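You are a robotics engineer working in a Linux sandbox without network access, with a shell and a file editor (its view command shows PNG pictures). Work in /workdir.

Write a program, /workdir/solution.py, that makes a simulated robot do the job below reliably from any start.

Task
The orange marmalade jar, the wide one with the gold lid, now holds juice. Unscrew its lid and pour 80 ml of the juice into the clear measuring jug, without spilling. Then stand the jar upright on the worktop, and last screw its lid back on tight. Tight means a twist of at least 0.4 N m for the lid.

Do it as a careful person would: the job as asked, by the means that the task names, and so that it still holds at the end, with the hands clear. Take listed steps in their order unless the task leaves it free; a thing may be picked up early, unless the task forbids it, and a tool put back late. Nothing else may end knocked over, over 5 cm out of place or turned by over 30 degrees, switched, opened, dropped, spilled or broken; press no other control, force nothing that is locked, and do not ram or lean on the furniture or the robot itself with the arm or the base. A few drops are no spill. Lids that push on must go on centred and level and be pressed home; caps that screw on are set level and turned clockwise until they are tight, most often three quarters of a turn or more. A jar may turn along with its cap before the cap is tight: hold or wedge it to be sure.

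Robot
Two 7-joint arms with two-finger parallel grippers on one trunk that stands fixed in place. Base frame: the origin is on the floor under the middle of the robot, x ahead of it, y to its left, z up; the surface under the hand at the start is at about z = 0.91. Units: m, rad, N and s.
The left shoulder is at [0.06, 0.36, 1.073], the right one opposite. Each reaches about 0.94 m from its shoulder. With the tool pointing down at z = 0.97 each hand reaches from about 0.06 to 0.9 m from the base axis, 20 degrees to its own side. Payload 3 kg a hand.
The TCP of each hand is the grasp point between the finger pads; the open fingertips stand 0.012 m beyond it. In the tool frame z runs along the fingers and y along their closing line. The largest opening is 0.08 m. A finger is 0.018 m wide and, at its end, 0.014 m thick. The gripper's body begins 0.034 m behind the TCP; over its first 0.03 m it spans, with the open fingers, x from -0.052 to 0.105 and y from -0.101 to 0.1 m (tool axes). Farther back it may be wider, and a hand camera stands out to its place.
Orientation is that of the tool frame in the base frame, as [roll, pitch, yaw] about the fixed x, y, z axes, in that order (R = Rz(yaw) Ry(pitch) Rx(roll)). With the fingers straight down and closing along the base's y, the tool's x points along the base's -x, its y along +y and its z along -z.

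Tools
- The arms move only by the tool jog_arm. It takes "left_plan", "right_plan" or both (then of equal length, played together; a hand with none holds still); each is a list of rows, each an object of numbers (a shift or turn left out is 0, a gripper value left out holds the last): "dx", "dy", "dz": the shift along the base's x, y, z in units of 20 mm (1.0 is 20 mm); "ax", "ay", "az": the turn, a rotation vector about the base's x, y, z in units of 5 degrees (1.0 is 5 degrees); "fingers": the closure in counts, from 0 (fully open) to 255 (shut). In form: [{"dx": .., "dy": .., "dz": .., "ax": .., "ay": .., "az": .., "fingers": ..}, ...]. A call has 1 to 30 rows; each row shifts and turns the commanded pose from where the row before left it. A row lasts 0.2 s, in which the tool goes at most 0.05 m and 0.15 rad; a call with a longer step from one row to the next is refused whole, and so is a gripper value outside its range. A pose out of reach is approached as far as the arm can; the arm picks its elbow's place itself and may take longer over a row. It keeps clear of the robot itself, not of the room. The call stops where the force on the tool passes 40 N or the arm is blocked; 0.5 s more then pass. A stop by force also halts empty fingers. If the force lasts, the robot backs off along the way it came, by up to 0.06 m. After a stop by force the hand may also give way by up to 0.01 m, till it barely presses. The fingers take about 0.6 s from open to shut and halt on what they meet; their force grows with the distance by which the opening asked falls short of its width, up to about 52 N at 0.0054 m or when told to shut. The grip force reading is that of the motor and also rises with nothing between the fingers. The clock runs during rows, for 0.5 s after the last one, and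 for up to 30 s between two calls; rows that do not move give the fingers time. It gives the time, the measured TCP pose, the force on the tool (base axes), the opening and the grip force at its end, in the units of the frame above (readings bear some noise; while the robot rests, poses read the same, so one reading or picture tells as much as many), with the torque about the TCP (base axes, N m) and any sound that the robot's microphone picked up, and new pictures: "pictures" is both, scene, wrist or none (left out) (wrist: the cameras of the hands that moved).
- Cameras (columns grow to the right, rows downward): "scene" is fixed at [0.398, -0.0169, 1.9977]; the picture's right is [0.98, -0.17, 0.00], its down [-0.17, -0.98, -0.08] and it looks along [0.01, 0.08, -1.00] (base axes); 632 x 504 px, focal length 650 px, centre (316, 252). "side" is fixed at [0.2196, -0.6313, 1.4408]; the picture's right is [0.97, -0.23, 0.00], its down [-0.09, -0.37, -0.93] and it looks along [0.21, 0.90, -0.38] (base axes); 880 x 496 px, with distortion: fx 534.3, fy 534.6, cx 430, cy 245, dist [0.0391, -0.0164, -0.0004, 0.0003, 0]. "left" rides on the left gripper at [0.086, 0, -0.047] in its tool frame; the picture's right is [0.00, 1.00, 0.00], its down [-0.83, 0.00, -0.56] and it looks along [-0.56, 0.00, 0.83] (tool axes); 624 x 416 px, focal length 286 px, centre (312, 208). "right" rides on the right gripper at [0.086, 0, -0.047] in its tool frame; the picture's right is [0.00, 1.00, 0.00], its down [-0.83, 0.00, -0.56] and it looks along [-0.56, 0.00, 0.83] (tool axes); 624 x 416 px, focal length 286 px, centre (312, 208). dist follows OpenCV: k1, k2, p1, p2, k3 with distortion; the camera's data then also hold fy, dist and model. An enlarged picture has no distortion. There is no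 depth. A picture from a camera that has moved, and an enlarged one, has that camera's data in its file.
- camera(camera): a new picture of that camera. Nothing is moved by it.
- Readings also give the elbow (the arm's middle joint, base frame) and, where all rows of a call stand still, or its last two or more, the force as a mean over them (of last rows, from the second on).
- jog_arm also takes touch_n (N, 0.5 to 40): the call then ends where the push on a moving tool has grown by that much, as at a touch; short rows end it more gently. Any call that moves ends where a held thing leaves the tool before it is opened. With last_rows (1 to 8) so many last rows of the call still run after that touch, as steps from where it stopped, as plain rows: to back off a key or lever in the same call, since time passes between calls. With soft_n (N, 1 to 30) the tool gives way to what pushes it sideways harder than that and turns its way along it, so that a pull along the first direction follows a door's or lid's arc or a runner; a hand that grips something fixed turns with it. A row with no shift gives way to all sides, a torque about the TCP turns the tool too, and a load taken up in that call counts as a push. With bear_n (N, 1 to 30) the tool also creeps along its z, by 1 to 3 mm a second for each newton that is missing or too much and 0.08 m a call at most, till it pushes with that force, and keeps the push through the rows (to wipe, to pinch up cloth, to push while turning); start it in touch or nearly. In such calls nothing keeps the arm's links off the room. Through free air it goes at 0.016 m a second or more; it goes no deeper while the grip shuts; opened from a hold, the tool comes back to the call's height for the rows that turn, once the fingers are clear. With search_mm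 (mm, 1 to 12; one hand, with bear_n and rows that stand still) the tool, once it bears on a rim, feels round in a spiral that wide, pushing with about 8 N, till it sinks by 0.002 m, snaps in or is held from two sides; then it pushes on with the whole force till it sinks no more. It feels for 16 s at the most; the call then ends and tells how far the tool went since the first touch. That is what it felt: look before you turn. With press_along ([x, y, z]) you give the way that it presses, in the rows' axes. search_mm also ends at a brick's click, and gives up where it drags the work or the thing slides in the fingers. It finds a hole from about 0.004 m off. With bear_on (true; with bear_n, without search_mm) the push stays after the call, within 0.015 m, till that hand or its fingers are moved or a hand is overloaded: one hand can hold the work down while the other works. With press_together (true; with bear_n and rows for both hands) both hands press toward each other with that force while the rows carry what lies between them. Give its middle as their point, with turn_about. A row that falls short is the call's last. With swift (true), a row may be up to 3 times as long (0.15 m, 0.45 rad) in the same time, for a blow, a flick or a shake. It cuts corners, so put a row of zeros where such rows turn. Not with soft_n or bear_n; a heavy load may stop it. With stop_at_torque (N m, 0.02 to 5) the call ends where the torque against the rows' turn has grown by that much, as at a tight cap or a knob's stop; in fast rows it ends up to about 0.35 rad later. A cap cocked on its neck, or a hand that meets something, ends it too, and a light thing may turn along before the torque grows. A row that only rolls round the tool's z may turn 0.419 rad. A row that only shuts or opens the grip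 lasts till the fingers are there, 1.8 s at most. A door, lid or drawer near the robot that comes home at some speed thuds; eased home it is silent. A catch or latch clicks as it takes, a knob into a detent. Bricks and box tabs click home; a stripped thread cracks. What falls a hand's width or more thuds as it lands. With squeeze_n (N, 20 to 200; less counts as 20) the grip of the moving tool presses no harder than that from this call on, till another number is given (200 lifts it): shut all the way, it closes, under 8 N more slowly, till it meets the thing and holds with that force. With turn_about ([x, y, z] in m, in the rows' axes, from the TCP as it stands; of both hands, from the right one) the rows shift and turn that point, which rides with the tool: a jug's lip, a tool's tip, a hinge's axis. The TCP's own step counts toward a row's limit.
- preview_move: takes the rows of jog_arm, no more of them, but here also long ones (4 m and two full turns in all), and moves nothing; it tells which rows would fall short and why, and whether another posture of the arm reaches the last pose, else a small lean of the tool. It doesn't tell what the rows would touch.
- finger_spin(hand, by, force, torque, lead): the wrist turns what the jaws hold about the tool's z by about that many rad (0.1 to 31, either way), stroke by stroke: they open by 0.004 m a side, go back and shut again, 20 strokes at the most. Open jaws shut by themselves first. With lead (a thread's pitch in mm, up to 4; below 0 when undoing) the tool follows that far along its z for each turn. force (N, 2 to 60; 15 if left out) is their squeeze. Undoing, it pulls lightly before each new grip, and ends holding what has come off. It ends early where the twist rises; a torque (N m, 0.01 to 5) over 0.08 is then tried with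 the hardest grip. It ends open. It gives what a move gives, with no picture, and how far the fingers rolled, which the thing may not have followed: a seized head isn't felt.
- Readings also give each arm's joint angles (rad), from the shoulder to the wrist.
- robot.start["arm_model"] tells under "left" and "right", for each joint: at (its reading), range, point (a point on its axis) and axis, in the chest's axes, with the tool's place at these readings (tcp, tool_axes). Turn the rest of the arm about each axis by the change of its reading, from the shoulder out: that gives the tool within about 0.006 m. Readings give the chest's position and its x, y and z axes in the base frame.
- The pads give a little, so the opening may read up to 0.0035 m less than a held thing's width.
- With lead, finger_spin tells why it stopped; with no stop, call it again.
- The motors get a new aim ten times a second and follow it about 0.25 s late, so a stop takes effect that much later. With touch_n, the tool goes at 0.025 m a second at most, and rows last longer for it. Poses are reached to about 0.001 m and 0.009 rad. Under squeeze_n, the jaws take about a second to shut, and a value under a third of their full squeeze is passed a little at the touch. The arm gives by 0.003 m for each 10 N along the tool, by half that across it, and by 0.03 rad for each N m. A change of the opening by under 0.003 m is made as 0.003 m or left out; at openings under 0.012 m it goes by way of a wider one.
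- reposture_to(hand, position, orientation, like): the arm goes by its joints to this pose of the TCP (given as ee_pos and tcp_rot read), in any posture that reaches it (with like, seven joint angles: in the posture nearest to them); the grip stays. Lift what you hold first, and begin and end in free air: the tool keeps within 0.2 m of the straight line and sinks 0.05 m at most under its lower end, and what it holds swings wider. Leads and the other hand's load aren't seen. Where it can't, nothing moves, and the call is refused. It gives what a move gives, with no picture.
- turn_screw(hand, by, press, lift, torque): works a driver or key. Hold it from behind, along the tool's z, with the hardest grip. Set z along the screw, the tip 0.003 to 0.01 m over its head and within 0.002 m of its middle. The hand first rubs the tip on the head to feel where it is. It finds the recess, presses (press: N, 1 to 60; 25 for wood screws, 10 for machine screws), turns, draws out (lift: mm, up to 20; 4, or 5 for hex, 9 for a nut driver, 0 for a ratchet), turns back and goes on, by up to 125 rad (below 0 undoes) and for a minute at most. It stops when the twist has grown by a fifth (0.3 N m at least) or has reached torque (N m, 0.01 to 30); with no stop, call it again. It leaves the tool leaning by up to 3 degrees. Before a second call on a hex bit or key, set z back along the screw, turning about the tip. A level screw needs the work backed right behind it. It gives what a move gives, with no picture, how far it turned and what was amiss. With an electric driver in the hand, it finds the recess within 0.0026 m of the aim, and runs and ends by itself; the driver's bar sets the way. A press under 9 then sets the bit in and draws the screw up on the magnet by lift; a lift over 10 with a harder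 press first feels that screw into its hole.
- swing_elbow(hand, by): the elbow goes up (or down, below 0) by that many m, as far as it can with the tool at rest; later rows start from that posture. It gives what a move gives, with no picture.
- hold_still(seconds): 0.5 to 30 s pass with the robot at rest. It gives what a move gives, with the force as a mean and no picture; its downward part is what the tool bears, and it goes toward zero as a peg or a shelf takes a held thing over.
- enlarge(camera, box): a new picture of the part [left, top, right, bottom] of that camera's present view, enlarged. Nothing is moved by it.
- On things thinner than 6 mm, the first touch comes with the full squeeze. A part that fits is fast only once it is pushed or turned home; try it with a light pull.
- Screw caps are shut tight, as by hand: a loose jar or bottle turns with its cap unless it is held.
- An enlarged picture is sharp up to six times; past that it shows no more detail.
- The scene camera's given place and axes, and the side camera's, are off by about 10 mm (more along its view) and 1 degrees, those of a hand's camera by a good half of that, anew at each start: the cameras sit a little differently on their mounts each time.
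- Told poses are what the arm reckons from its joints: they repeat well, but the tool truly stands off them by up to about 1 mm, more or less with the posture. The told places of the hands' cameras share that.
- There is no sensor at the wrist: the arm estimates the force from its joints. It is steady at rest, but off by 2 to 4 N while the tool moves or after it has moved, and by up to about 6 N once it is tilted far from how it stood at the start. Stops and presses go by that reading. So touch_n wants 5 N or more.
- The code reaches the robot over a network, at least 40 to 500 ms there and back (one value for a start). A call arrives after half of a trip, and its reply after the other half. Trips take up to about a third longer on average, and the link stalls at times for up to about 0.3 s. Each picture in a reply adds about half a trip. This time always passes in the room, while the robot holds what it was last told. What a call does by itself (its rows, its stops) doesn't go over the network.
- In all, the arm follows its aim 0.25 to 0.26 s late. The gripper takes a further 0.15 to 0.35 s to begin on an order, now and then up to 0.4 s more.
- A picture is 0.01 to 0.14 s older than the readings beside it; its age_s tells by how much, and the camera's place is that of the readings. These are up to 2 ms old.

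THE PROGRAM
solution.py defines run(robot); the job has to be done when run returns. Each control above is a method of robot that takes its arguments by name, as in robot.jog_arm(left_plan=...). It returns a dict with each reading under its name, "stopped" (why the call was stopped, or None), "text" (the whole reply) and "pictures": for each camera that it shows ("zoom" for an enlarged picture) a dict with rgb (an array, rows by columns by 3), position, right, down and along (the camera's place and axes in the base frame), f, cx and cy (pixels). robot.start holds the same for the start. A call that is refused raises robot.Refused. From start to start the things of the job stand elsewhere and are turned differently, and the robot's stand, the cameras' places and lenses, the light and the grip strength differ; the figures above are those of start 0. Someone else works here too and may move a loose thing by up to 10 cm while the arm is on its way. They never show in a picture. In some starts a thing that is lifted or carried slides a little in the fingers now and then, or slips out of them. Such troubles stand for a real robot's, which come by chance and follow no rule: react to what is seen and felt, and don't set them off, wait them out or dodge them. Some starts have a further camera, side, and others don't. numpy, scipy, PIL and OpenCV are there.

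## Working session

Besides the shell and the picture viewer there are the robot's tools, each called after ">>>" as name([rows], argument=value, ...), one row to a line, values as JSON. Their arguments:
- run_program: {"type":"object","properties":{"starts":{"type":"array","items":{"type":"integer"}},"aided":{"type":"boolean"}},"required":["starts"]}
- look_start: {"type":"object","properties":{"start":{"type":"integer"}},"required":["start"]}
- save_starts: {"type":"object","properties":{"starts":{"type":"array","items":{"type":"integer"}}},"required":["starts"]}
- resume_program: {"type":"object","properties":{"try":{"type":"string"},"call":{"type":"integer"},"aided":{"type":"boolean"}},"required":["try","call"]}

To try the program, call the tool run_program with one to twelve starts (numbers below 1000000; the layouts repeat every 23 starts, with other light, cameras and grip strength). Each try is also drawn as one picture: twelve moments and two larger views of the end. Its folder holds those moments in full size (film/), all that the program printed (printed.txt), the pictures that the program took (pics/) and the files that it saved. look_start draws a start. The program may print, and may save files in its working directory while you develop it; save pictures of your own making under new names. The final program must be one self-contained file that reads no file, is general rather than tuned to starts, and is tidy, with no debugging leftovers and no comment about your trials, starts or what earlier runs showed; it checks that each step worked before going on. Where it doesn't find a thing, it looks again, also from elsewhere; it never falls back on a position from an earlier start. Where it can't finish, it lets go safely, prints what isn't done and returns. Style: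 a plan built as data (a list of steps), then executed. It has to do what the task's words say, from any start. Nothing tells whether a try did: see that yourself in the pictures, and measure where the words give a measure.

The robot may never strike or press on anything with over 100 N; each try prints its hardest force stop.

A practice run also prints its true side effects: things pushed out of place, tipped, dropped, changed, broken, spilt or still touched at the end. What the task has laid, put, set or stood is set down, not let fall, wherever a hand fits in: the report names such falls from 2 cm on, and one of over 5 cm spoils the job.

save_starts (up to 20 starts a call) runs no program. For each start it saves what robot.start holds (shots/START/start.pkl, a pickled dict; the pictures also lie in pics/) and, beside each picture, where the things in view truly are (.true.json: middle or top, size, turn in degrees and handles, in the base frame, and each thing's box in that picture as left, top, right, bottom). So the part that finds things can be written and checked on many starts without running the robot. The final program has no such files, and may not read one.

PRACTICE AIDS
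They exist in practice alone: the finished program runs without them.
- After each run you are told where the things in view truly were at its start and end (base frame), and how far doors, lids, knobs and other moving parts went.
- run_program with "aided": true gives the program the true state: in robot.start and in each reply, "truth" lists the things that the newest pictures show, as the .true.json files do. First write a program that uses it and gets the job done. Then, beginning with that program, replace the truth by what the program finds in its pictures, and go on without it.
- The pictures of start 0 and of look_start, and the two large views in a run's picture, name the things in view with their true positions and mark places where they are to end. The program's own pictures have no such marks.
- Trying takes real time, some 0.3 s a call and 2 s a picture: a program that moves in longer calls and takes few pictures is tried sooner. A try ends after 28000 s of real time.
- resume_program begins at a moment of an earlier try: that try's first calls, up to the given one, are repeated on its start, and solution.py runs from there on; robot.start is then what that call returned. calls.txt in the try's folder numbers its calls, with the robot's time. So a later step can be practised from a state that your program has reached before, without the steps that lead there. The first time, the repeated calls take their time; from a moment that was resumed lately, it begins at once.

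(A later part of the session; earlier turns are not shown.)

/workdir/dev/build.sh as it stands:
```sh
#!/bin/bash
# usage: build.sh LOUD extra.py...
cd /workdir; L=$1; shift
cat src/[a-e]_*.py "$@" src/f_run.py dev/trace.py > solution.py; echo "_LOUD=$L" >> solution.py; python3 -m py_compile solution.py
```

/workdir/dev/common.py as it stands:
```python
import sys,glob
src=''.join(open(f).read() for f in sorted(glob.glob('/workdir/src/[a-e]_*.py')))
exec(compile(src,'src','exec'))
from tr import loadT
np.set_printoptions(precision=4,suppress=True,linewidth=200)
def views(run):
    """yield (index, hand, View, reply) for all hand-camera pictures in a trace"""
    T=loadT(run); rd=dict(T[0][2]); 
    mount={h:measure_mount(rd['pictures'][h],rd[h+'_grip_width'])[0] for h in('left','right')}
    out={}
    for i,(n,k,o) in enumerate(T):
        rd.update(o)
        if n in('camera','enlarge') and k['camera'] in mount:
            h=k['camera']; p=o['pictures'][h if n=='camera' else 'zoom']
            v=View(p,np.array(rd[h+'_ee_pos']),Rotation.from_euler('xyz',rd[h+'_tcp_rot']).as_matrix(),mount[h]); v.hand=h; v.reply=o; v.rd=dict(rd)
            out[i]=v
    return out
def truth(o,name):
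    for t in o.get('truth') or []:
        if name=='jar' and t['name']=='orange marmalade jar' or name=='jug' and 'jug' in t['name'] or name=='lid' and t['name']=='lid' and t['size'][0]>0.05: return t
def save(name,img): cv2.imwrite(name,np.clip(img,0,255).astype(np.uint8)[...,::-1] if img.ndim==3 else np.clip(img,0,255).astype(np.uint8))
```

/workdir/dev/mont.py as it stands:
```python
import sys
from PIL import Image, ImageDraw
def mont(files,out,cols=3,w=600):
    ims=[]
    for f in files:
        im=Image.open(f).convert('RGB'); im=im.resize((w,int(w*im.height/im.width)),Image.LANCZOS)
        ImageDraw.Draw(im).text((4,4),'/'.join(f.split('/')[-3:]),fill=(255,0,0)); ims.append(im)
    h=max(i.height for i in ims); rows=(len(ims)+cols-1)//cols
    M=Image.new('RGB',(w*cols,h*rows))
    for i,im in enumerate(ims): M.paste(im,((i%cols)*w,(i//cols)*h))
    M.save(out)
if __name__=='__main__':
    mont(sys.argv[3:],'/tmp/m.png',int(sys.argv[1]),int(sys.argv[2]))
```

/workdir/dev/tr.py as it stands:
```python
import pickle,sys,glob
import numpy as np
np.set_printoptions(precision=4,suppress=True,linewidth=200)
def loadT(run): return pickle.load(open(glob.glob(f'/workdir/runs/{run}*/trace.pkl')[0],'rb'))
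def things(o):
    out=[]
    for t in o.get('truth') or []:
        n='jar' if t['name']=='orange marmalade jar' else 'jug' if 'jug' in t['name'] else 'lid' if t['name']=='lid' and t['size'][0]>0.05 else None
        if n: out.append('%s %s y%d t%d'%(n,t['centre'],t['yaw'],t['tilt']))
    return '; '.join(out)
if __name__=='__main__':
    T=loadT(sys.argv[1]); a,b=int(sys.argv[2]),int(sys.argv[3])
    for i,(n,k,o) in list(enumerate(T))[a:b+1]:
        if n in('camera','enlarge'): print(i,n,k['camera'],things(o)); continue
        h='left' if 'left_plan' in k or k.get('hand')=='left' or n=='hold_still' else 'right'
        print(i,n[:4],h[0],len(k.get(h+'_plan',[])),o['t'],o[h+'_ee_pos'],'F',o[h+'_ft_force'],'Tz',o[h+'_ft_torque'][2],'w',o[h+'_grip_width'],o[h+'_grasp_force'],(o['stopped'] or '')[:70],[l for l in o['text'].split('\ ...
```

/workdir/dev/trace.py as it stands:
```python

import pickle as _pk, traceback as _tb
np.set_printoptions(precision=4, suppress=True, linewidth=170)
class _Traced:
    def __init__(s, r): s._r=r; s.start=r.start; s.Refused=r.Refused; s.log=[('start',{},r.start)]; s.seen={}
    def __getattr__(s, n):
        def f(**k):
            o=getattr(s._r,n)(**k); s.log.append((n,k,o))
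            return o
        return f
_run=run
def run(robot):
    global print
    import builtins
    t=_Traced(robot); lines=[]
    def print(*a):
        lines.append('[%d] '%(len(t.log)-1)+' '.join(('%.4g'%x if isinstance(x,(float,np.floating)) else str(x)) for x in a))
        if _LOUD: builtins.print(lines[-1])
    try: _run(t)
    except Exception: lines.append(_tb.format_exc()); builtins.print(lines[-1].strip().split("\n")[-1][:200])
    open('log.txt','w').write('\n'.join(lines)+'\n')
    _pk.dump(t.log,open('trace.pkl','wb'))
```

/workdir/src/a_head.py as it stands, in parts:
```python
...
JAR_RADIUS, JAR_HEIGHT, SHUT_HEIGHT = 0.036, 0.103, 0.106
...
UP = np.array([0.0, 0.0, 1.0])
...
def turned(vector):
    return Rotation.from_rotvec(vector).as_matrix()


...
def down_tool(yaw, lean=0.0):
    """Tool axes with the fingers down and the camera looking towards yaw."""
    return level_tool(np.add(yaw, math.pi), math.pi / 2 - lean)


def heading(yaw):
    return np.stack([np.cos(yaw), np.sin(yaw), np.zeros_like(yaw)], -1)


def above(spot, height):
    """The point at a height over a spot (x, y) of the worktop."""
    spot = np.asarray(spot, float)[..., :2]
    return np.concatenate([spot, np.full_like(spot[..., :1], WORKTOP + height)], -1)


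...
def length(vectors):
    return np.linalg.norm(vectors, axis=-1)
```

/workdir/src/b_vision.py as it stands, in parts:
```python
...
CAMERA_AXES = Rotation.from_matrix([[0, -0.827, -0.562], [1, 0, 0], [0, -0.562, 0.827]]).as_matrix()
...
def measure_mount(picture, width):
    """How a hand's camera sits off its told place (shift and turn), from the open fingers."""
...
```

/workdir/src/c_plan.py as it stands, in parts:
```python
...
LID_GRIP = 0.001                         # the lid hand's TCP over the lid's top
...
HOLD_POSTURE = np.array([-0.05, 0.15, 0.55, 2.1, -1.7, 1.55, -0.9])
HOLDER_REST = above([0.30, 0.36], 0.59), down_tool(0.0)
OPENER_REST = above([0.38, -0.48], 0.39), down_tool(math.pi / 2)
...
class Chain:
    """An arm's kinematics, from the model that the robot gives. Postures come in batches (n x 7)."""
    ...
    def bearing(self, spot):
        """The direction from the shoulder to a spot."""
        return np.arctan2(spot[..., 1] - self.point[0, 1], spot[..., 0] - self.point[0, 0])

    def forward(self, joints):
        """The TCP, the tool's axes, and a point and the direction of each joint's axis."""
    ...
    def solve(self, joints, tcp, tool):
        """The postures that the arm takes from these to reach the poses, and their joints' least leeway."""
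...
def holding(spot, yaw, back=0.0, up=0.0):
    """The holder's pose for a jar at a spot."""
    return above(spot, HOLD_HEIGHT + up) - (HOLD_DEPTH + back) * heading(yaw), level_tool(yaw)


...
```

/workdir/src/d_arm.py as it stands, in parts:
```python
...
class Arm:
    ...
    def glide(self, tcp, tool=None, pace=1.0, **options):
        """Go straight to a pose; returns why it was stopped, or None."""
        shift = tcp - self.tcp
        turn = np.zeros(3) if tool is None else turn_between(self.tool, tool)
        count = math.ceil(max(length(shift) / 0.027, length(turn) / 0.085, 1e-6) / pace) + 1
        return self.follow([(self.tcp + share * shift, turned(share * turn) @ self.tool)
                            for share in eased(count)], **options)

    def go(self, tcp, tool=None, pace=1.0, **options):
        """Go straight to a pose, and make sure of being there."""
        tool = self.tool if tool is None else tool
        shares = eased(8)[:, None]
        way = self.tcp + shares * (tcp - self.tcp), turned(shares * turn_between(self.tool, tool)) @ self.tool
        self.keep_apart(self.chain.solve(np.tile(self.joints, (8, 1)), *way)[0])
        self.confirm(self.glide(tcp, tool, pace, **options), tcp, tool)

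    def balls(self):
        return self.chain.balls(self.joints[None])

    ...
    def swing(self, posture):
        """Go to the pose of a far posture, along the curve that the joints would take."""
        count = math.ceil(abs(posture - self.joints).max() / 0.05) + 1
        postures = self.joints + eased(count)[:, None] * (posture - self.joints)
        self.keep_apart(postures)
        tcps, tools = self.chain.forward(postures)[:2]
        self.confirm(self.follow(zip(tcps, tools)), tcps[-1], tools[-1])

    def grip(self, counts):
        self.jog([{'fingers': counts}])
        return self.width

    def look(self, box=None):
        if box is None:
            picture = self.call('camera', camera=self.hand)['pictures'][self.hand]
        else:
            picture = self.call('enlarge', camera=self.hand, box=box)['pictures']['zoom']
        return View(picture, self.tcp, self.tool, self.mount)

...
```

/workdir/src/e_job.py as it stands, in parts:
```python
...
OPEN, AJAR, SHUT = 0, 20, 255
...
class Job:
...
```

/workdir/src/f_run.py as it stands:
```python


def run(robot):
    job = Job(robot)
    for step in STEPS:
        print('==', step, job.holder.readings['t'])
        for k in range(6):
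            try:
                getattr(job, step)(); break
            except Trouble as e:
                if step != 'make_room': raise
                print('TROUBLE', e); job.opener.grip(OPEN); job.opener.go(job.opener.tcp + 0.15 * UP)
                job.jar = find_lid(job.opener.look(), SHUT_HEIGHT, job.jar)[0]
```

View /workdir/runs/020_start5/film.png

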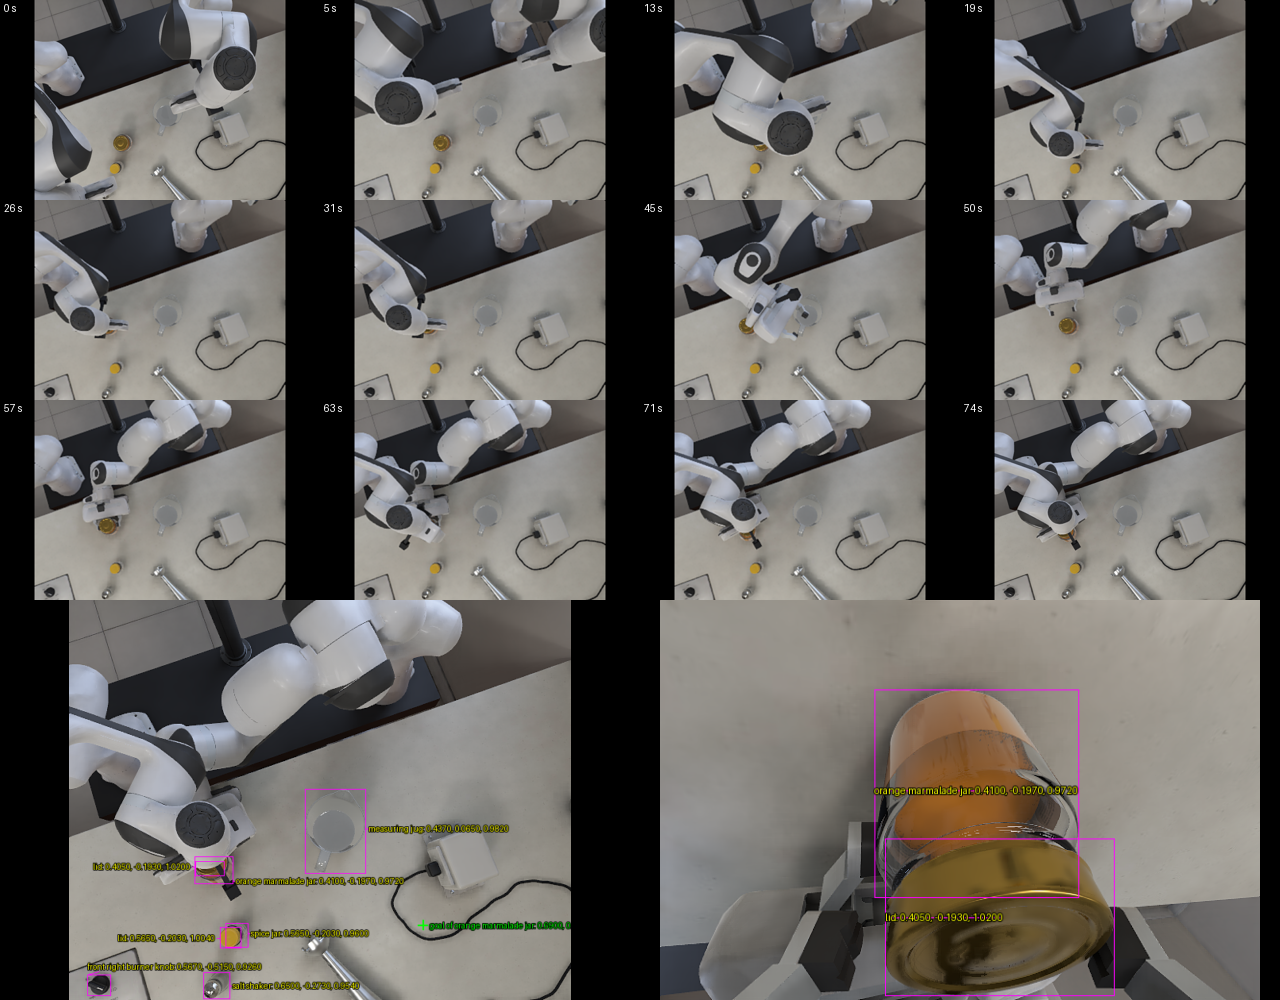

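```bash
cd /workdir; cat dev/x2.py; cat runs/016_start0/log.txt | cut -c1-200; cd dev; python3 - <<'EOF'
from common import *
for r in ('020_start5','020_start11','020_start18'):
    T=loadT(r); rd={}
    for i,(n,k,o) in enumerate(T):
        rd.update(o)
        if i in(44,46):
            Rl=Rotation.from_euler('xyz',rd['left_tcp_rot']).as_matrix(); Rr=Rotation.from_euler('xyz',rd['right_tcp_rot']).as_matrix()
            d=Rl.T@(np.array(rd['right_ee_pos'])-rd['left_ee_pos']); x=Rl.T@Rr[:,0]
            print(r,i,d,np.degrees(np.arctan2(-x[1],x[2])),rd['right_joint angles'],rd['left_joint angles'],o['stopped'])
EOF
```

```text
STEPS=['clear_test']
def clear_test(self):
    arm=self.opener; H=self.holder; J=np.array([0.42,-0.1]); yaw=math.radians(-10); up=0.17
    arm.go(*OPENER_REST); H.go(*HOLDER_REST)
    q,_=H.chain.solve((HOLD_POSTURE-np.eye(7)[0]*H.chain.bearing(J))[None],*holding(J,yaw,0,up)); H.swing(q[0]); H.go(*holding(J,yaw,0,up)); H.grip(30)
    arm.grip(AJAR); T=above(J,SHUT_HEIGHT+LID_GRIP+up); arm.keep_apart=lambda p:None
    for base,angles in ((0,(-45,-35,-15,0,35)),(180,(-55,-45,-35,-20,0,20,35))):
        for a in angles:
            R=down_tool(yaw+math.radians(base+a))
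            if a==angles[0]:
                arm.go(T+0.08*UP,down_tool(yaw+math.radians(base/2))); arm.go(T+0.08*UP,R)
            arm.go(T+0.03*UP,R)
            s1=arm.glide(T-0.025*UP,R,pace=0.15,touch_n=5); d1=T-arm.tcp
            arm.go(T+0.03*UP,R); d2=np.zeros(3); s2=None
            if d1[2]>0.001:
                arm.go(T,R,pace=0.3)
                s2=arm.glide(T-0.02*heading(yaw),R,pace=0.1,touch_n=5); d2=T-arm.tcp
                arm.go(T,R); arm.go(T+0.03*UP,R)
            print(base,a,'down %.1f'%(1000*d1[2]),bool(s1),'back %.1f'%(1000*d2@heading(yaw)),bool(s2),'q7 %.2f'%arm.joints[6])
Job.clear_test=clear_test
[0] == clear_test 0
[16] 0 -45 down 21.7 True back 18.4 True q7 1.47
[23] 0 -35 down 25.0 False back 19.7 False q7 1.30
[30] 0 -15 down 5.8 True back 20.2 False q7 0.96
[37] 0 0 down 6.9 True back 19.5 False q7 0.70
[44] 0 35 down 24.8 False back 20.2 False q7 0.12
[53] 180 -55 down 23.6 True back 13.5 True q7 -1.40
[60] 180 -45 down 25.4 False back 19.9 False q7 -1.56
[67] 180 -35 down 24.9 False back 19.5 False q7 -1.74
[74] 180 -20 down 25.2 False back 16.7 True q7 -1.98
[81] 180 0 down 25.0 False back 20.0 False q7 -2.32
[88] 180 20 down 25.2 False back 19.1 False q7 -2.65
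[95] 180 35 down 25.2 False back 20.2 False q7 -2.91
020_start5 44 [ 0.0498 -0.0003  0.0029] -45.06791666876136 [0.92, -0.503, -0.419, 2.683, -0.25, 0.946, -1.506] [0.77, 0.508, 0.569, 2.159, -2.082, 1.555, -0.6] None
020_start5 46 [ 0.0576 -0.0144  0.0023] 11.530601360888783 [1.1, -0.457, -0.496, 2.602, -0.473, 1.112, -2.436] [0.805, 0.581, 0.586, 2.026, -1.915, 1.609, -0.735] stopped in row 14 (left hand): the force on the tool passed its limit at 48 N (the readings are from after the stop) (hand on the other arm); the commanded pose is now the measured one
020_start11 44 [0.0499 0.0009 0.0016] -45.11511052896968 [0.824, -0.6, -0.042, 2.793, -0.03, 0.942, -1.436] [0.733, 0.403, 0.77, 2.386, -1.894, 1.712, -0.515] None
020_start11 46 [ 0.0531 -0.0124  0.0052] 3.535723527270884 [0.99, -0.499, -0.108, 2.691, -0.29, 1.105, -2.208] [0.775, 0.48, 0.775, 2.248, -1.707, 1.787, -0.7] stopped in row 13 (right hand): the force on the tool passed its limit at 45 N (the readings are from after the stop) (hand on the other arm); the commanded pose is now the measured one
020_start18 44 [0.0506 0.0008 0.0028] -45.573502621878426 [0.918, -0.377, -0.192, 2.608, -0.087, 0.897, -1.45] [0.567, 0.36, 0.77, 2.438, -2.009, 1.623, -0.496] None
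020_start18 46 [ 0.0514 -0.0008  0.0035] 44.95416443794168 [1.18, -0.405, -0.45, 2.595, -0.206, 0.923, -2.934] [0.572, 0.363, 0.768, 2.438, -2.011, 1.632, -0.494] None
```

```bash
cd /workdir; ls runs/020_start5/film runs/020_start5/pics | tr '\n' ' '; cd dev; python3 - <<'EOF'
from common import *
for r in ('020_start5','020_start11','020_start18'):
    T=loadT(r); rd={}
    L,R=Chain(T[0][2],'left'),Chain(T[0][2],'right')
    for i,(n,k,o) in enumerate(T[:47]):
        rd.update(o)
        if i==44: ql=np.array(rd['left_joint angles'])[None]; qr=np.array(rd['right_joint angles'])[None]
    print(T[46][2]['text'][:1500] if r=='020_start5' else '')
    tcp,tool=R.forward(qr)[:2]
    for a in range(0,91,15):
        q,_=R.solve(qr,tcp,turned(np.radians(a)*UP)@tool); qr_=q
        A=np.hstack(L.balls(ql))[0]; B=np.hstack(R.balls(q))[0]
        g=length(A[:,None,:3]-B[None,:,:3])-A[:,None,3]-B[None,:,3]
        g[17:,17:]=1
        i,j=np.unravel_index(g.argmin(),g.shape)
        print(r,a-45,'%.3f'%g.min(),i,j,A[i],B[j])
EOF
```

```text
runs/020_start5/film: 00_0s.png 01_5s.png 02_13s.png 03_19s.png 04_26s.png 05_31s.png 06_45s.png 07_50s.png 08_57s.png 09_63s.png 10_71s.png 11_74s.png  runs/020_start5/pics: 000_left.json 000_left.png 000_right.json 000_right.png 000_scene.json 000_scene.png 000_side.json 000_side.png 004_left.json 004_left.png 005_right.json 005_right.png 008_left.json 008_left.png 009_right.json 009_right.png 013_right.json 013_right.png 015_right.json 015_right.png 028_right.json 028_right.png 035_left.json 035_left.png 038_left.json 038_left.png 040_left.json 040_left.png 045_left.json 045_left.png 048_right.json 048_right.png 051_right.json 051_right.png 055_right.json 055_right.png t: 71.0
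left_ee_pos: [0.3858, -0.1935, 0.9612]
left_tcp_rot: [-2.377, -1.473, -0.763]
left_ft_force: [4.5, 15.5, -0.7]
left_ft_torque: [-0.5, 0.04, 0.27]
left_grip_width: 0.0746
left_grasp_force: 22.3
left_joint angles: [0.805, 0.581, 0.586, 2.026, -1.915, 1.609, -0.735]
left_elbow: [0.1871, 0.162, 1.2989]
right_ee_pos: [0.3922, -0.183, 1.0193]
right_tcp_rot: [2.908, 0.005, 0.201]
right_ft_force: [-3.4, -18.9, -0.4]
right_ft_torque: [-0.36, 0.19, 0.18]
right_grip_width: 0.0597
right_grasp_force: 46.6
right_joint angles: [1.1, -0.457, -0.496, 2.602, -0.473, 1.112, -2.436]
right_elbow: [0.0611, -0.444, 1.3888]
right joints allow a turn about the tool's z of: [5.061, -1.571]
chest position: [0.0006, -0.0022, 1.073]
chest axes: [[1.0, 0.0002, -0.0005], [-0.0002, 1.0, 0.0023], [0.0005, -0.0023, 1.0]]
stops so far: 1, the hardest at 48 N
stopped in row 14 (left hand): the force on the tool passed its limit at 48 N (the readings are from after the stop) (hand on the other arm); the commanded pose is now the measured one
020_start5 -45 0.028 11 12 [ 0.1839 -0.1208  1.1506  0.045 ] [ 0.2767 -0.1817  1.2237  0.06  ]
020_start5 -30 0.029 11 12 [ 0.1839 -0.1208  1.1506  0.045 ] [ 0.2763 -0.1843  1.2232  0.06  ]
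020_start5 -15 0.030 11 12 [ 0.1839 -0.1208  1.1506  0.045 ] [ 0.276  -0.1873  1.2231  0.06  ]
020_start5 0 0.031 11 12 [ 0.1839 -0.1208  1.1506  0.045 ] [ 0.2759 -0.1905  1.223   0.06  ]
020_start5 15 0.033 11 12 [ 0.1839 -0.1208  1.1506  0.045 ] [ 0.2759 -0.1938  1.2228  0.06  ]
020_start5 30 0.033 28 16 [ 0.3313 -0.1721  1.0572  0.018 ] [ 0.3875 -0.1794  1.1407  0.05  ]
020_start5 45 0.033 28 16 [ 0.3313 -0.1721  1.0572  0.018 ] [ 0.3874 -0.1797  1.1409  0.05  ]

020_start11 -45 0.015 11 12 [ 0.1051 -0.0857  1.1525  0.045 ] [ 0.188  -0.1367  1.2234  0.06  ]
020_start11 -30 0.017 11 12 [ 0.1051 -0.0857  1.1525  0.045 ] [ 0.1886 -0.14    1.2232  0.06  ]
020_start11 -15 0.019 11 12 [ 0.1051 -0.0857  1.1525  0.045 ] [ 0.1894 -0.1433  1.2235  0.06  ]
020_start11 0 0.022 11 12 [ 0.1051 -0.0857  1.1525  0.045 ] [ 0.1904 -0.1465  1.2237  0.06  ]
020_start11 15 0.024 11 12 [ 0.1051 -0.0857  1.1525  0.045 ] [ 0.1915 -0.1497  1.2239  0.06  ]
020_start11 30 0.026 11 12 [ 0.1051 -0.0857  1.1525  0.045 ] [ 0.1927 -0.1527  1.2237  0.06  ]
020_start11 45 0.029 11 12 [ 0.1051 -0.0857  1.1525  0.045 ] [ 0.1939 -0.1558  1.224   0.06  ]

020_start18 -45 0.019 11 12 [ 0.1599 -0.0601  1.1533  0.045 ] [ 0.2505 -0.1061  1.2245  0.06  ]
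020_start18 -30 0.020 11 12 [ 0.1599 -0.0601  1.1533  0.045 ] [ 0.251  -0.1077  1.2245  0.06  ]
020_start18 -15 0.021 11 12 [ 0.1599 -0.0601  1.1533  0.045 ] [ 0.2517 -0.1093  1.2249  0.06  ]
020_start18 0 0.023 11 12 [ 0.1599 -0.0601  1.1533  0.045 ] [ 0.2525 -0.1109  1.2252  0.06  ]
020_start18 15 0.024 11 12 [ 0.1599 -0.0601  1.1533  0.045 ] [ 0.2533 -0.1124  1.2255  0.06  ]
020_start18 30 0.025 11 12 [ 0.1599 -0.0601  1.1533  0.045 ] [ 0.254  -0.1138  1.2255  0.06  ]
020_start18 45 0.027 11 12 [ 0.1599 -0.0601  1.1533  0.045 ] [ 0.2547 -0.1153  1.2258  0.06  ]
```

```bash
cd /workdir; sed -n 40,60p runs/020_start5/calls.txt | cut -c1-120; cat > solution.py <<'EOF'
import numpy as np
def run(robot):
    for k in range(9):
        o=robot.jog_arm(right_plan=[{'az':0.5,'dz':0.0015}]*4,touch_n=15)
        print(k,o['right_tcp_rot'],o['right_ee_pos'],o['right_ft_force'],o['right_ft_torque'],'|',o['left_ee_pos'],o['left_ft_force'],o['left_ft_torque'],o['left_grip_width'],(o['stopped'] or '')[:150])
        if k in(0,3,5) or o['stopped']: robot.camera(camera='side'); robot.camera(camera='left')
        if o['stopped']: break
EOF
```

```text
40 63.2 s jog_arm
41 63.3 s camera
42 64.4 s jog_arm
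43 66.0 s jog_arm
44 67.7 s jog_arm
45 67.8 s camera
46 71.0 s jog_arm
47 73.7 s jog_arm
```

>>> resume_program(try="020_start5", call=45, aided=true)

```text
start 5: the program ran to its end; ended at 77 s after 12 calls; force stops 0; side effects: jam jar is still touched; jam jar/cap is still touched; picture: runs/021_start5/film.png
truly, at the start (base frame, m): orange marmalade jar middle [0.477, -0.148, 0.961], turned -93.0 degrees; measuring jug middle [0.437, 0.065, 0.982], turned -39.0 degrees; main worktop top [0.69, 0.186, 0.91], turned 90.0 degrees; lid middle [0.565, -0.203, 1.004], turned 110.0 degrees; lid middle [0.477, -0.148, 1.009], turned -93.0 degrees; spice jar middle [0.565, -0.203, 0.96], turned 110.0 degrees; salt shaker middle [0.65, -0.273, 0.954], turned 90.0 degrees; blender plug middle [0.58, 0.247, 0.978], turned 0.0 degrees; blender rotor middle [0.643, -0.046, 0.942], turned to 0.0 degrees (shut 0.0, open 360.0); potato masher middle [0.888, -0.216, 0.939], turned 102.0 degrees
truly, at the end (base frame, m): orange marmalade jar middle [0.392, -0.183, 0.965], turned -71.0 degrees; measuring jug middle [0.437, 0.065, 0.982], turned -39.0 degrees; main worktop top [0.69, 0.186, 0.91], turned 90.0 degrees; lid middle [0.397, -0.178, 1.013], turned -56.0 degrees; lid middle [0.565, -0.203, 1.004], turned 110.0 degrees; spice jar middle [0.565, -0.203, 0.96], turned 110.0 degrees; salt shaker middle [0.65, -0.273, 0.954], turned 90.0 degrees; blender rotor middle [0.643, -0.046, 0.942], turned to 0.0 degrees (shut 0.0, open 360.0); front right burner knob middle [0.567, -0.515, 0.926], turned to 230.0 degrees (shut 0.0, open 245.0)
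truly, parts that move: blender rotor turns from 0 (shut) to 360 (open) degrees: 0 at the start, 0 to 0 on the way, 0 at the end; front right burner knob turns from 0 (shut) to 245 (open) degrees: 230 at the start, 230 to 230 on the way, 230 at the end; back right burner knob turns from 0 (shut) to 245 (open) degrees: 0 at the start, 0 to 0 on the way, 0 at the end
0 [3.138, -0.005, -0.781] [0.3889, -0.1805, 1.0173] [-1.3, -0.7, 0.5] [0.17, -0.12, -0.66] | [0.386, -0.1804, 0.9668] [-0.2, 2.2, -1.4] [-0.24, -0.37, 0.97] 0.0709 
1 [3.133, -0.009, -0.62] [0.3896, -0.1804, 1.0172] [-0.2, 1.3, -0.3] [-0.41, -0.18, -1.12] | [0.3862, -0.1804, 0.967] [-0.7, -0.7, -0.2] [0.05, -0.48, 1.36] 0.0709 
2 [3.096, -0.012, -0.475] [0.389, -0.1799, 1.0171] [1.4, 4.6, 0.2] [-1.43, 0.31, -2.11] | [0.386, -0.18, 0.9674] [1.5, -5.1, 0.7] [1.39, -1.17, 2.16] 0.0713 
3 [3.06, 0.011, -0.351] [0.3876, -0.1793, 1.0163] [-4.1, 8.5, 2.3] [-2.43, 1.02, -3.6] | [0.3864, -0.1789, 0.9679] [1.6, -8.9, 2.5] [2.3, -1.25, 3.86] 0.0713 
4 [3.028, -0.033, -0.166] [0.3906, -0.1769, 1.0178] [3.0, 14.3, 2.9] [-3.83, -0.47, -4.15] | [0.3835, -0.1801, 0.9657] [-2.3, -11.3, 0.2] [4.67, -0.49, 4.2] 0.0726 
5 [3.011, -0.053, -0.056] [0.3908, -0.1746, 1.0201] [0.5, 0.9, 2.5] [-0.26, -0.1, -0.21] | [0.3797, -0.1837, 0.9645] [-1.6, 0.7, -2.2] [0.18, -0.57, 0.28] 0.0799 stopped in row 4 (right hand): the force on the tool changed by as much as was asked (hand on the other arm); the commanded pose now lies on the row's
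```

```bash
cd /workdir; ls runs/021_start5/pics | grep png | tr '\n' ' '; cd dev; python3 mont.py 2 760 $(ls ../runs/021_start5/pics/*.png | tail -6 | head -4)
```

```text
056_right.png 059_side.png 060_left.png 064_side.png 065_left.png 069_side.png 070_left.png 
```

View /tmp/m.png

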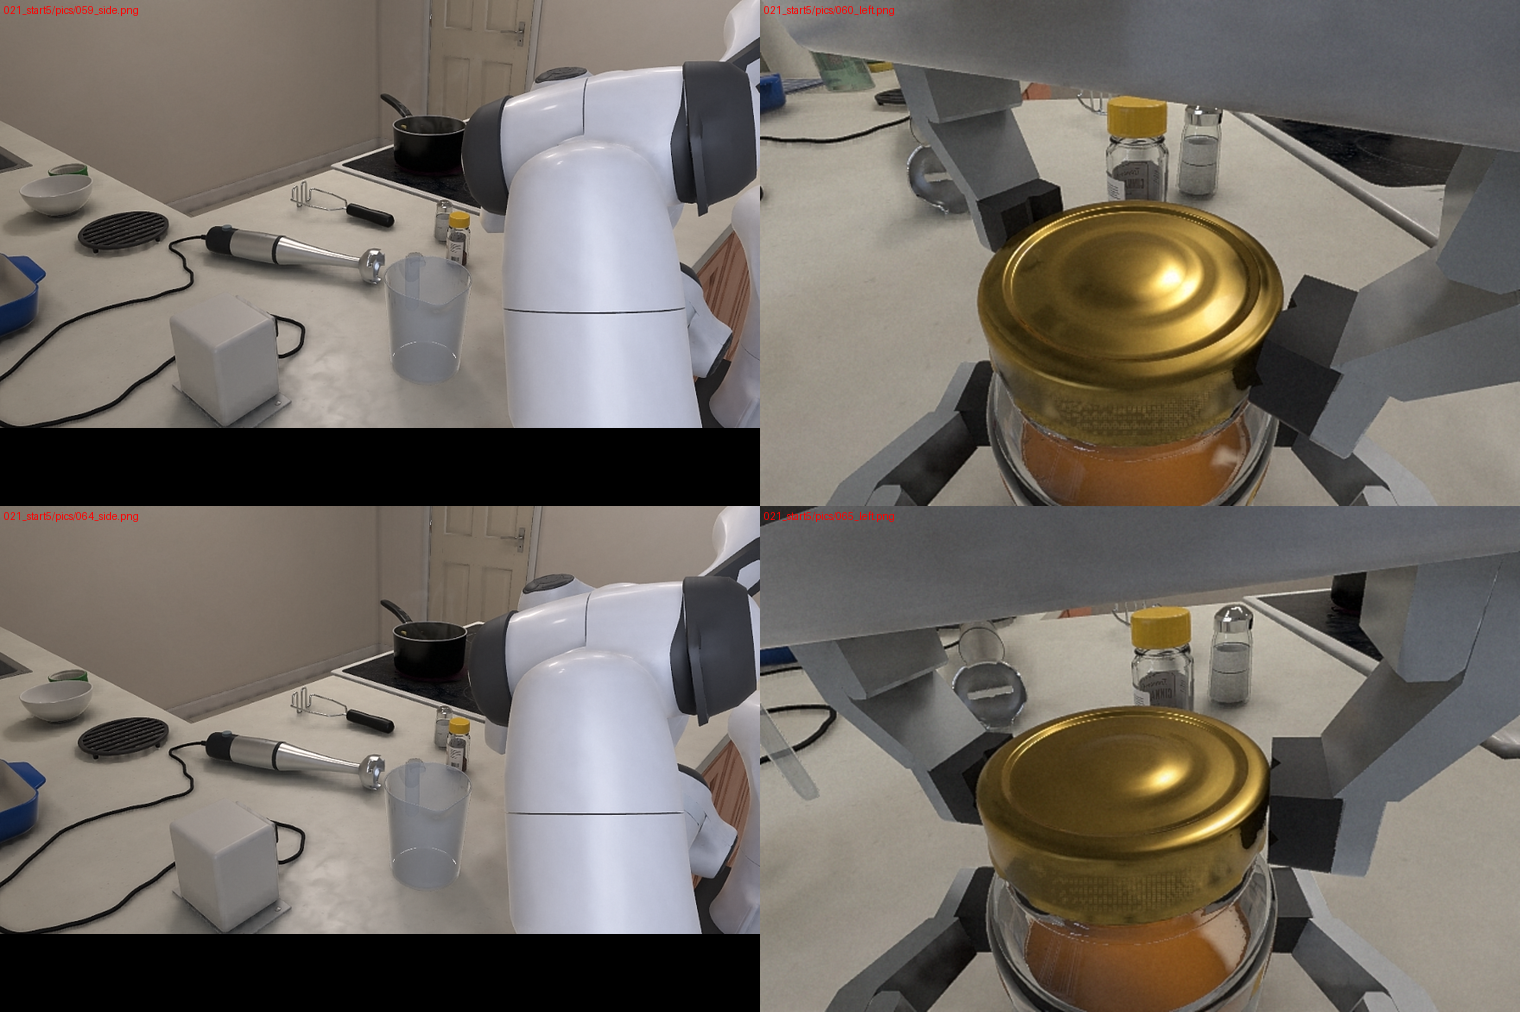

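```bash
cd /workdir; cat > solution.py <<'EOF'
import numpy as np
def run(robot):
    robot.jog_arm(right_plan=[{'fingers':20}])
    def sweep(tag,sign):
        for k in range(9):
            o=robot.jog_arm(right_plan=[{'az':0.5*sign}]*4,touch_n=6)
            print(tag,k,o['right_tcp_rot'][2],o['right_ee_pos'],o['right_ft_force'],o['right_ft_torque'],'|',o['left_ft_force'],(o['stopped'] or '')[60:130])
            if o['stopped']: robot.enlarge(camera='scene',box=[100,230,300,390]); return k
    sweep('a',1)
EOF
```

```text
(no output)
```

>>> resume_program(try="020_start5", call=45)

```text
start 5: the program ran to its end; ended at 73 s after 5 calls; force stops 0; side effects: jam jar is still touched; picture: runs/022_start5/film.png
truly, at the start (base frame, m): orange marmalade jar middle [0.477, -0.148, 0.961], turned -93.0 degrees; measuring jug middle [0.437, 0.065, 0.982], turned -39.0 degrees; main worktop top [0.69, 0.186, 0.91], turned 90.0 degrees; lid middle [0.565, -0.203, 1.004], turned 110.0 degrees; lid middle [0.477, -0.148, 1.009], turned -93.0 degrees; spice jar middle [0.565, -0.203, 0.96], turned 110.0 degrees; salt shaker middle [0.65, -0.273, 0.954], turned 90.0 degrees; blender plug middle [0.58, 0.247, 0.978], turned 0.0 degrees; blender rotor middle [0.643, -0.046, 0.942], turned to 0.0 degrees (shut 0.0, open 360.0); potato masher middle [0.888, -0.216, 0.939], turned 102.0 degrees
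truly, at the end (base frame, m): orange marmalade jar middle [0.388, -0.182, 0.962], turned -93.0 degrees; measuring jug middle [0.437, 0.065, 0.982], turned -39.0 degrees; main worktop top [0.69, 0.186, 0.91], turned 90.0 degrees; lid middle [0.388, -0.184, 1.01], turned -93.0 degrees; lid middle [0.565, -0.203, 1.004], turned 110.0 degrees; spice jar middle [0.565, -0.203, 0.96], turned 110.0 degrees; salt shaker middle [0.65, -0.273, 0.954], turned 90.0 degrees; blender rotor middle [0.643, -0.046, 0.942], turned to 0.0 degrees (shut 0.0, open 360.0); front right burner knob middle [0.567, -0.515, 0.926], turned to 230.0 degrees (shut 0.0, open 245.0)
truly, parts that move: blender rotor turns from 0 (shut) to 360 (open) degrees: 0 at the start, 0 to 0 on the way, 0 at the end; front right burner knob turns from 0 (shut) to 245 (open) degrees: 230 at the start, 230 to 230 on the way, 230 at the end
a 0 -0.763 [0.3891, -0.1799, 1.0168] [-0.3, 0.4, -0.1] [-0.15, -0.06, 0.07] | [-0.4, 2.1, -0.5] 
a 1 -0.594 [0.3898, -0.1788, 1.0173] [-0.3, 3.5, -1.0] [-0.26, -0.17, -0.3] | [-1.5, -1.4, -0.9] 
a 2 -0.526 [0.3897, -0.178, 1.0176] [0.1, -0.2, 0.1] [-0.07, -0.09, -0.05] | [-0.4, 2.3, -0.9]  by as much as was asked (hand on the other arm); the commanded pose n
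```

```bash
cd /workdir; ls runs/022_start5/pics | grep png | tr '\n' ' '; cd dev; python3 - <<'EOF'
from common import *
import pickle
for r in ('016','020_start5','020_start11','020_start18'):
    T=loadT(r); s=T[0][2]
    for h in ('left','right'):
        m=measure_mount(s['pictures'][h],s[h+'_grip_width'])[0]; print(r,h,'tool-axes shift mm',np.round(1000*CAMERA_AXES@m[:3],1),np.degrees(m[3:]).round(2))
EOF
```

```text
057_right.png 063_zoom.png 016 left tool-axes shift mm [ 1.9 -2.4  3. ] [-0.08 -0.13 -0.26]
016 right tool-axes shift mm [ 4.  -5.9 -6.6] [-0.07 -0.13 -0.3 ]
020_start5 left tool-axes shift mm [ 4.   1.7 -5.6] [-0.03 -0.1  -0.05]
020_start5 right tool-axes shift mm [-1.9 -3.8  8.2] [-0.04  0.28  0.45]
020_start11 left tool-axes shift mm [ 4.7  7.9 -3.2] [-0.06  0.03  0.02]
020_start11 right tool-axes shift mm [ 2.5 -1.1 -3.3] [-0.05  0.04 -0.01]
020_start18 left tool-axes shift mm [ 0.  -1.2  8.8] [-0.05 -0.03 -0.19]
020_start18 right tool-axes shift mm [ 1.5 -2.3 -1.2] [-0.07  0.25  0.53]
```

View /workdir/runs/022_start5/pics/063_zoom.png

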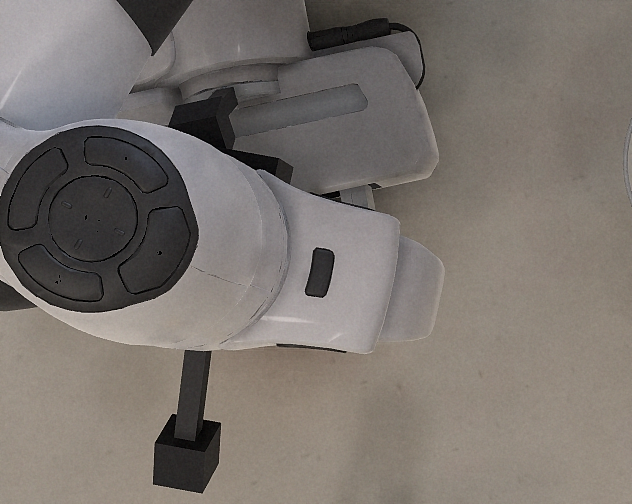

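```bash
cd /workdir/dev; python3 - <<'EOF'
from PIL import Image
a=Image.open('../runs/020_start5/film/08_57s.png'); print(a.size)
b=Image.open('../runs/020_start5/film/09_63s.png'); c=Image.open('../runs/016_start0/film.png')
M=Image.new('RGB',(1500,750)); M.paste(a.crop((60,130,310,380)).resize((750,750),Image.LANCZOS),(0,0)); M.paste(b.crop((60,130,310,380)).resize((750,750),Image.LANCZOS),(750,0)); M.save('/tmp/m.png')
EOF
```

```text
(640, 400)
```

View /tmp/m.png

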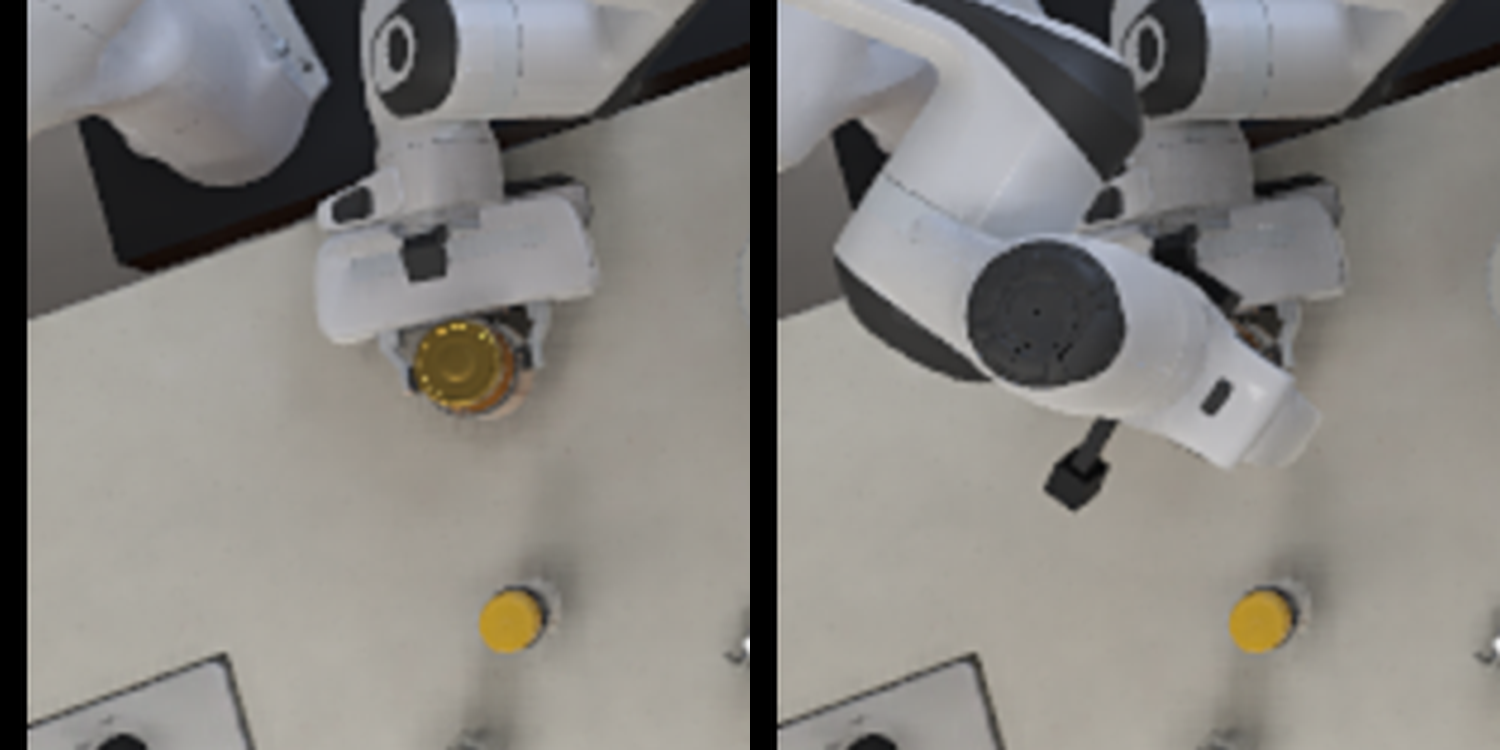

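```bash
cd /workdir; cat > dev/x4.py <<'EOF'
STEPS=['clear_test']
def clear_test(self):
    arm=self.opener; H=self.holder; J=np.array([0.42,-0.1]); yaw=math.radians(-10); up=0.17
    arm.go(*OPENER_REST); H.go(*HOLDER_REST)
    q,_=H.chain.solve((HOLD_POSTURE-np.eye(7)[0]*H.chain.bearing(J))[None],*holding(J,yaw,0,up)); H.swing(q[0]); H.go(*holding(J,yaw,0,up)); H.grip(30)
    arm.grip(AJAR); T=above(J,SHUT_HEIGHT+LID_GRIP+up); arm.keep_apart=lambda p:None
    R=down_tool(yaw+math.pi); arm.go(T+0.08*UP,down_tool(yaw+math.pi/2)); arm.go(T+0.12*heading(yaw)-0.08*UP+0.16*UP,R); arm.go(T+0.14*heading(yaw)-0.07*UP,R); H.look(); arm.go(T+0.14*heading(yaw)+0.05*UP,R)
    out=[]
    for a in (-75,-60,-50,-40,-30,-20,-10,0,10,20,30,40):
        R=down_tool(yaw+math.radians(180+a))
        arm.go(T+0.03*UP,R)
        s1=arm.glide(T-0.02*UP,R,pace=0.15,touch_n=5); d1=T-arm.tcp
        out.append('%d:%.0f%s(%.1f)'%(a,1000*d1[2],'*' if s1 else '',1000*length(d1[:2])))
        arm.go(T+0.03*UP,R)
    print(*out)
Job.clear_test=clear_test
EOF
dev/build.sh True dev/x4.py
```

```text
(no output)
```

>>> run_program(starts=[5,18], aided=true)

```text
start 5: the program ran to its end; ended at 104 s after 48 calls; force stops 0; side effects: none; picture: runs/023_start5/film.png
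truly, at the start (base frame, m): orange marmalade jar middle [0.477, -0.148, 0.961], turned -93.0 degrees; measuring jug middle [0.437, 0.065, 0.982], turned -39.0 degrees; main worktop top [0.69, 0.186, 0.91], turned 90.0 degrees; lid middle [0.565, -0.203, 1.004], turned 110.0 degrees; lid middle [0.477, -0.148, 1.009], turned -93.0 degrees; spice jar middle [0.565, -0.203, 0.96], turned 110.0 degrees; salt shaker middle [0.65, -0.273, 0.954], turned 90.0 degrees; blender plug middle [0.58, 0.247, 0.978], turned 0.0 degrees; blender rotor middle [0.643, -0.046, 0.942], turned to 0.0 degrees (shut 0.0, open 360.0); potato masher middle [0.888, -0.216, 0.939], turned 102.0 degrees
truly, at the end (base frame, m): orange marmalade jar middle [0.477, -0.148, 0.961], turned -93.0 degrees; measuring jug middle [0.437, 0.065, 0.982], turned -39.0 degrees; main worktop top [0.69, 0.186, 0.91], turned 90.0 degrees; lid middle [0.477, -0.148, 1.009], turned -93.0 degrees; lid middle [0.565, -0.203, 1.004], turned 110.0 degrees; spice jar middle [0.565, -0.203, 0.96], turned 110.0 degrees; blender rotor middle [0.643, -0.046, 0.942], turned to 0.0 degrees (shut 0.0, open 360.0); salt shaker middle [0.65, -0.273, 0.954], turned 90.0 degrees; blender plug middle [0.58, 0.247, 0.978], turned 0.0 degrees
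truly, parts that move: blender rotor turns from 0 (shut) to 360 (open) degrees: 0 at the start, 0 to 0 on the way, 0 at the end; front right burner knob turns from 0 (shut) to 245 (open) degrees: 230 at the start, 230 to 230 on the way, 230 at the end; back right burner knob turns from 0 (shut) to 245 (open) degrees: 0 at the start, 0 to 0 on the way, 0 at the end; blender button slides from 0 (shut) to 3 (open) mm: -0 at the start, -0 to -0 on the way, -0 at the end
[0] == clear_test 0
[48] -75:-29*(1.8) -60:-5*(0.7) -50:20(0.6) -40:20(0.4) -30:20(0.4) -20:19(0.6) -10:19(0.5) 0:20(0.4) 10:21(0.3) 20:20(0.4) 30:19(0.4) 40:19(0.4)

start 18: the program ran to its end; ended at 105 s after 48 calls; force stops 0; side effects: none; picture: runs/023_start18/film.png
truly, at the start (base frame, m): orange marmalade jar middle [0.329, -0.02, 0.961], turned -61.0 degrees; measuring jug middle [0.352, 0.158, 0.982], turned -23.0 degrees; main worktop top [0.74, 0.136, 0.91], turned 90.0 degrees; lid middle [0.329, -0.02, 1.009], turned -61.0 degrees; blender plug middle [0.63, 0.197, 0.978], turned 0.0 degrees
truly, at the end (base frame, m): orange marmalade jar middle [0.329, -0.02, 0.961], turned -61.0 degrees; measuring jug middle [0.352, 0.158, 0.982], turned -23.0 degrees; main worktop top [0.74, 0.136, 0.91], turned 90.0 degrees; lid middle [0.329, -0.02, 1.009], turned -61.0 degrees; lid middle [0.615, -0.249, 1.004], turned 110.0 degrees; spice jar middle [0.615, -0.249, 0.96], turned 110.0 degrees; blender rotor middle [0.693, -0.096, 0.942], turned to 0.0 degrees (shut 0.0, open 360.0); blender plug middle [0.63, 0.197, 0.978], turned 0.0 degrees; salt shaker middle [0.7, -0.319, 0.954], turned 90.0 degrees
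truly, parts that move: blender rotor turns from 0 (shut) to 360 (open) degrees: 0 at the start, 0 to 0 on the way, 0 at the end
[0] == clear_test 0
[48] -75:-29*(0.8) -60:20(0.2) -50:20(0.4) -40:19(0.4) -30:20(0.6) -20:20(0.5) -10:20(0.4) 0:20(0.3) 10:20(0.1) 20:19(0.1) 30:20(0.3) 40:20(0.3)
```

```bash
cd /workdir/dev; python3 mont.py 2 700 $(ls ../runs/023_start5/pics/*left.png | tail -1) $(ls ../runs/023_start18/pics/*left.png | tail -1) ../runs/023_start5/film/06*.png ../runs/023_start5/film/08*.png
```

```text
(no output)
```

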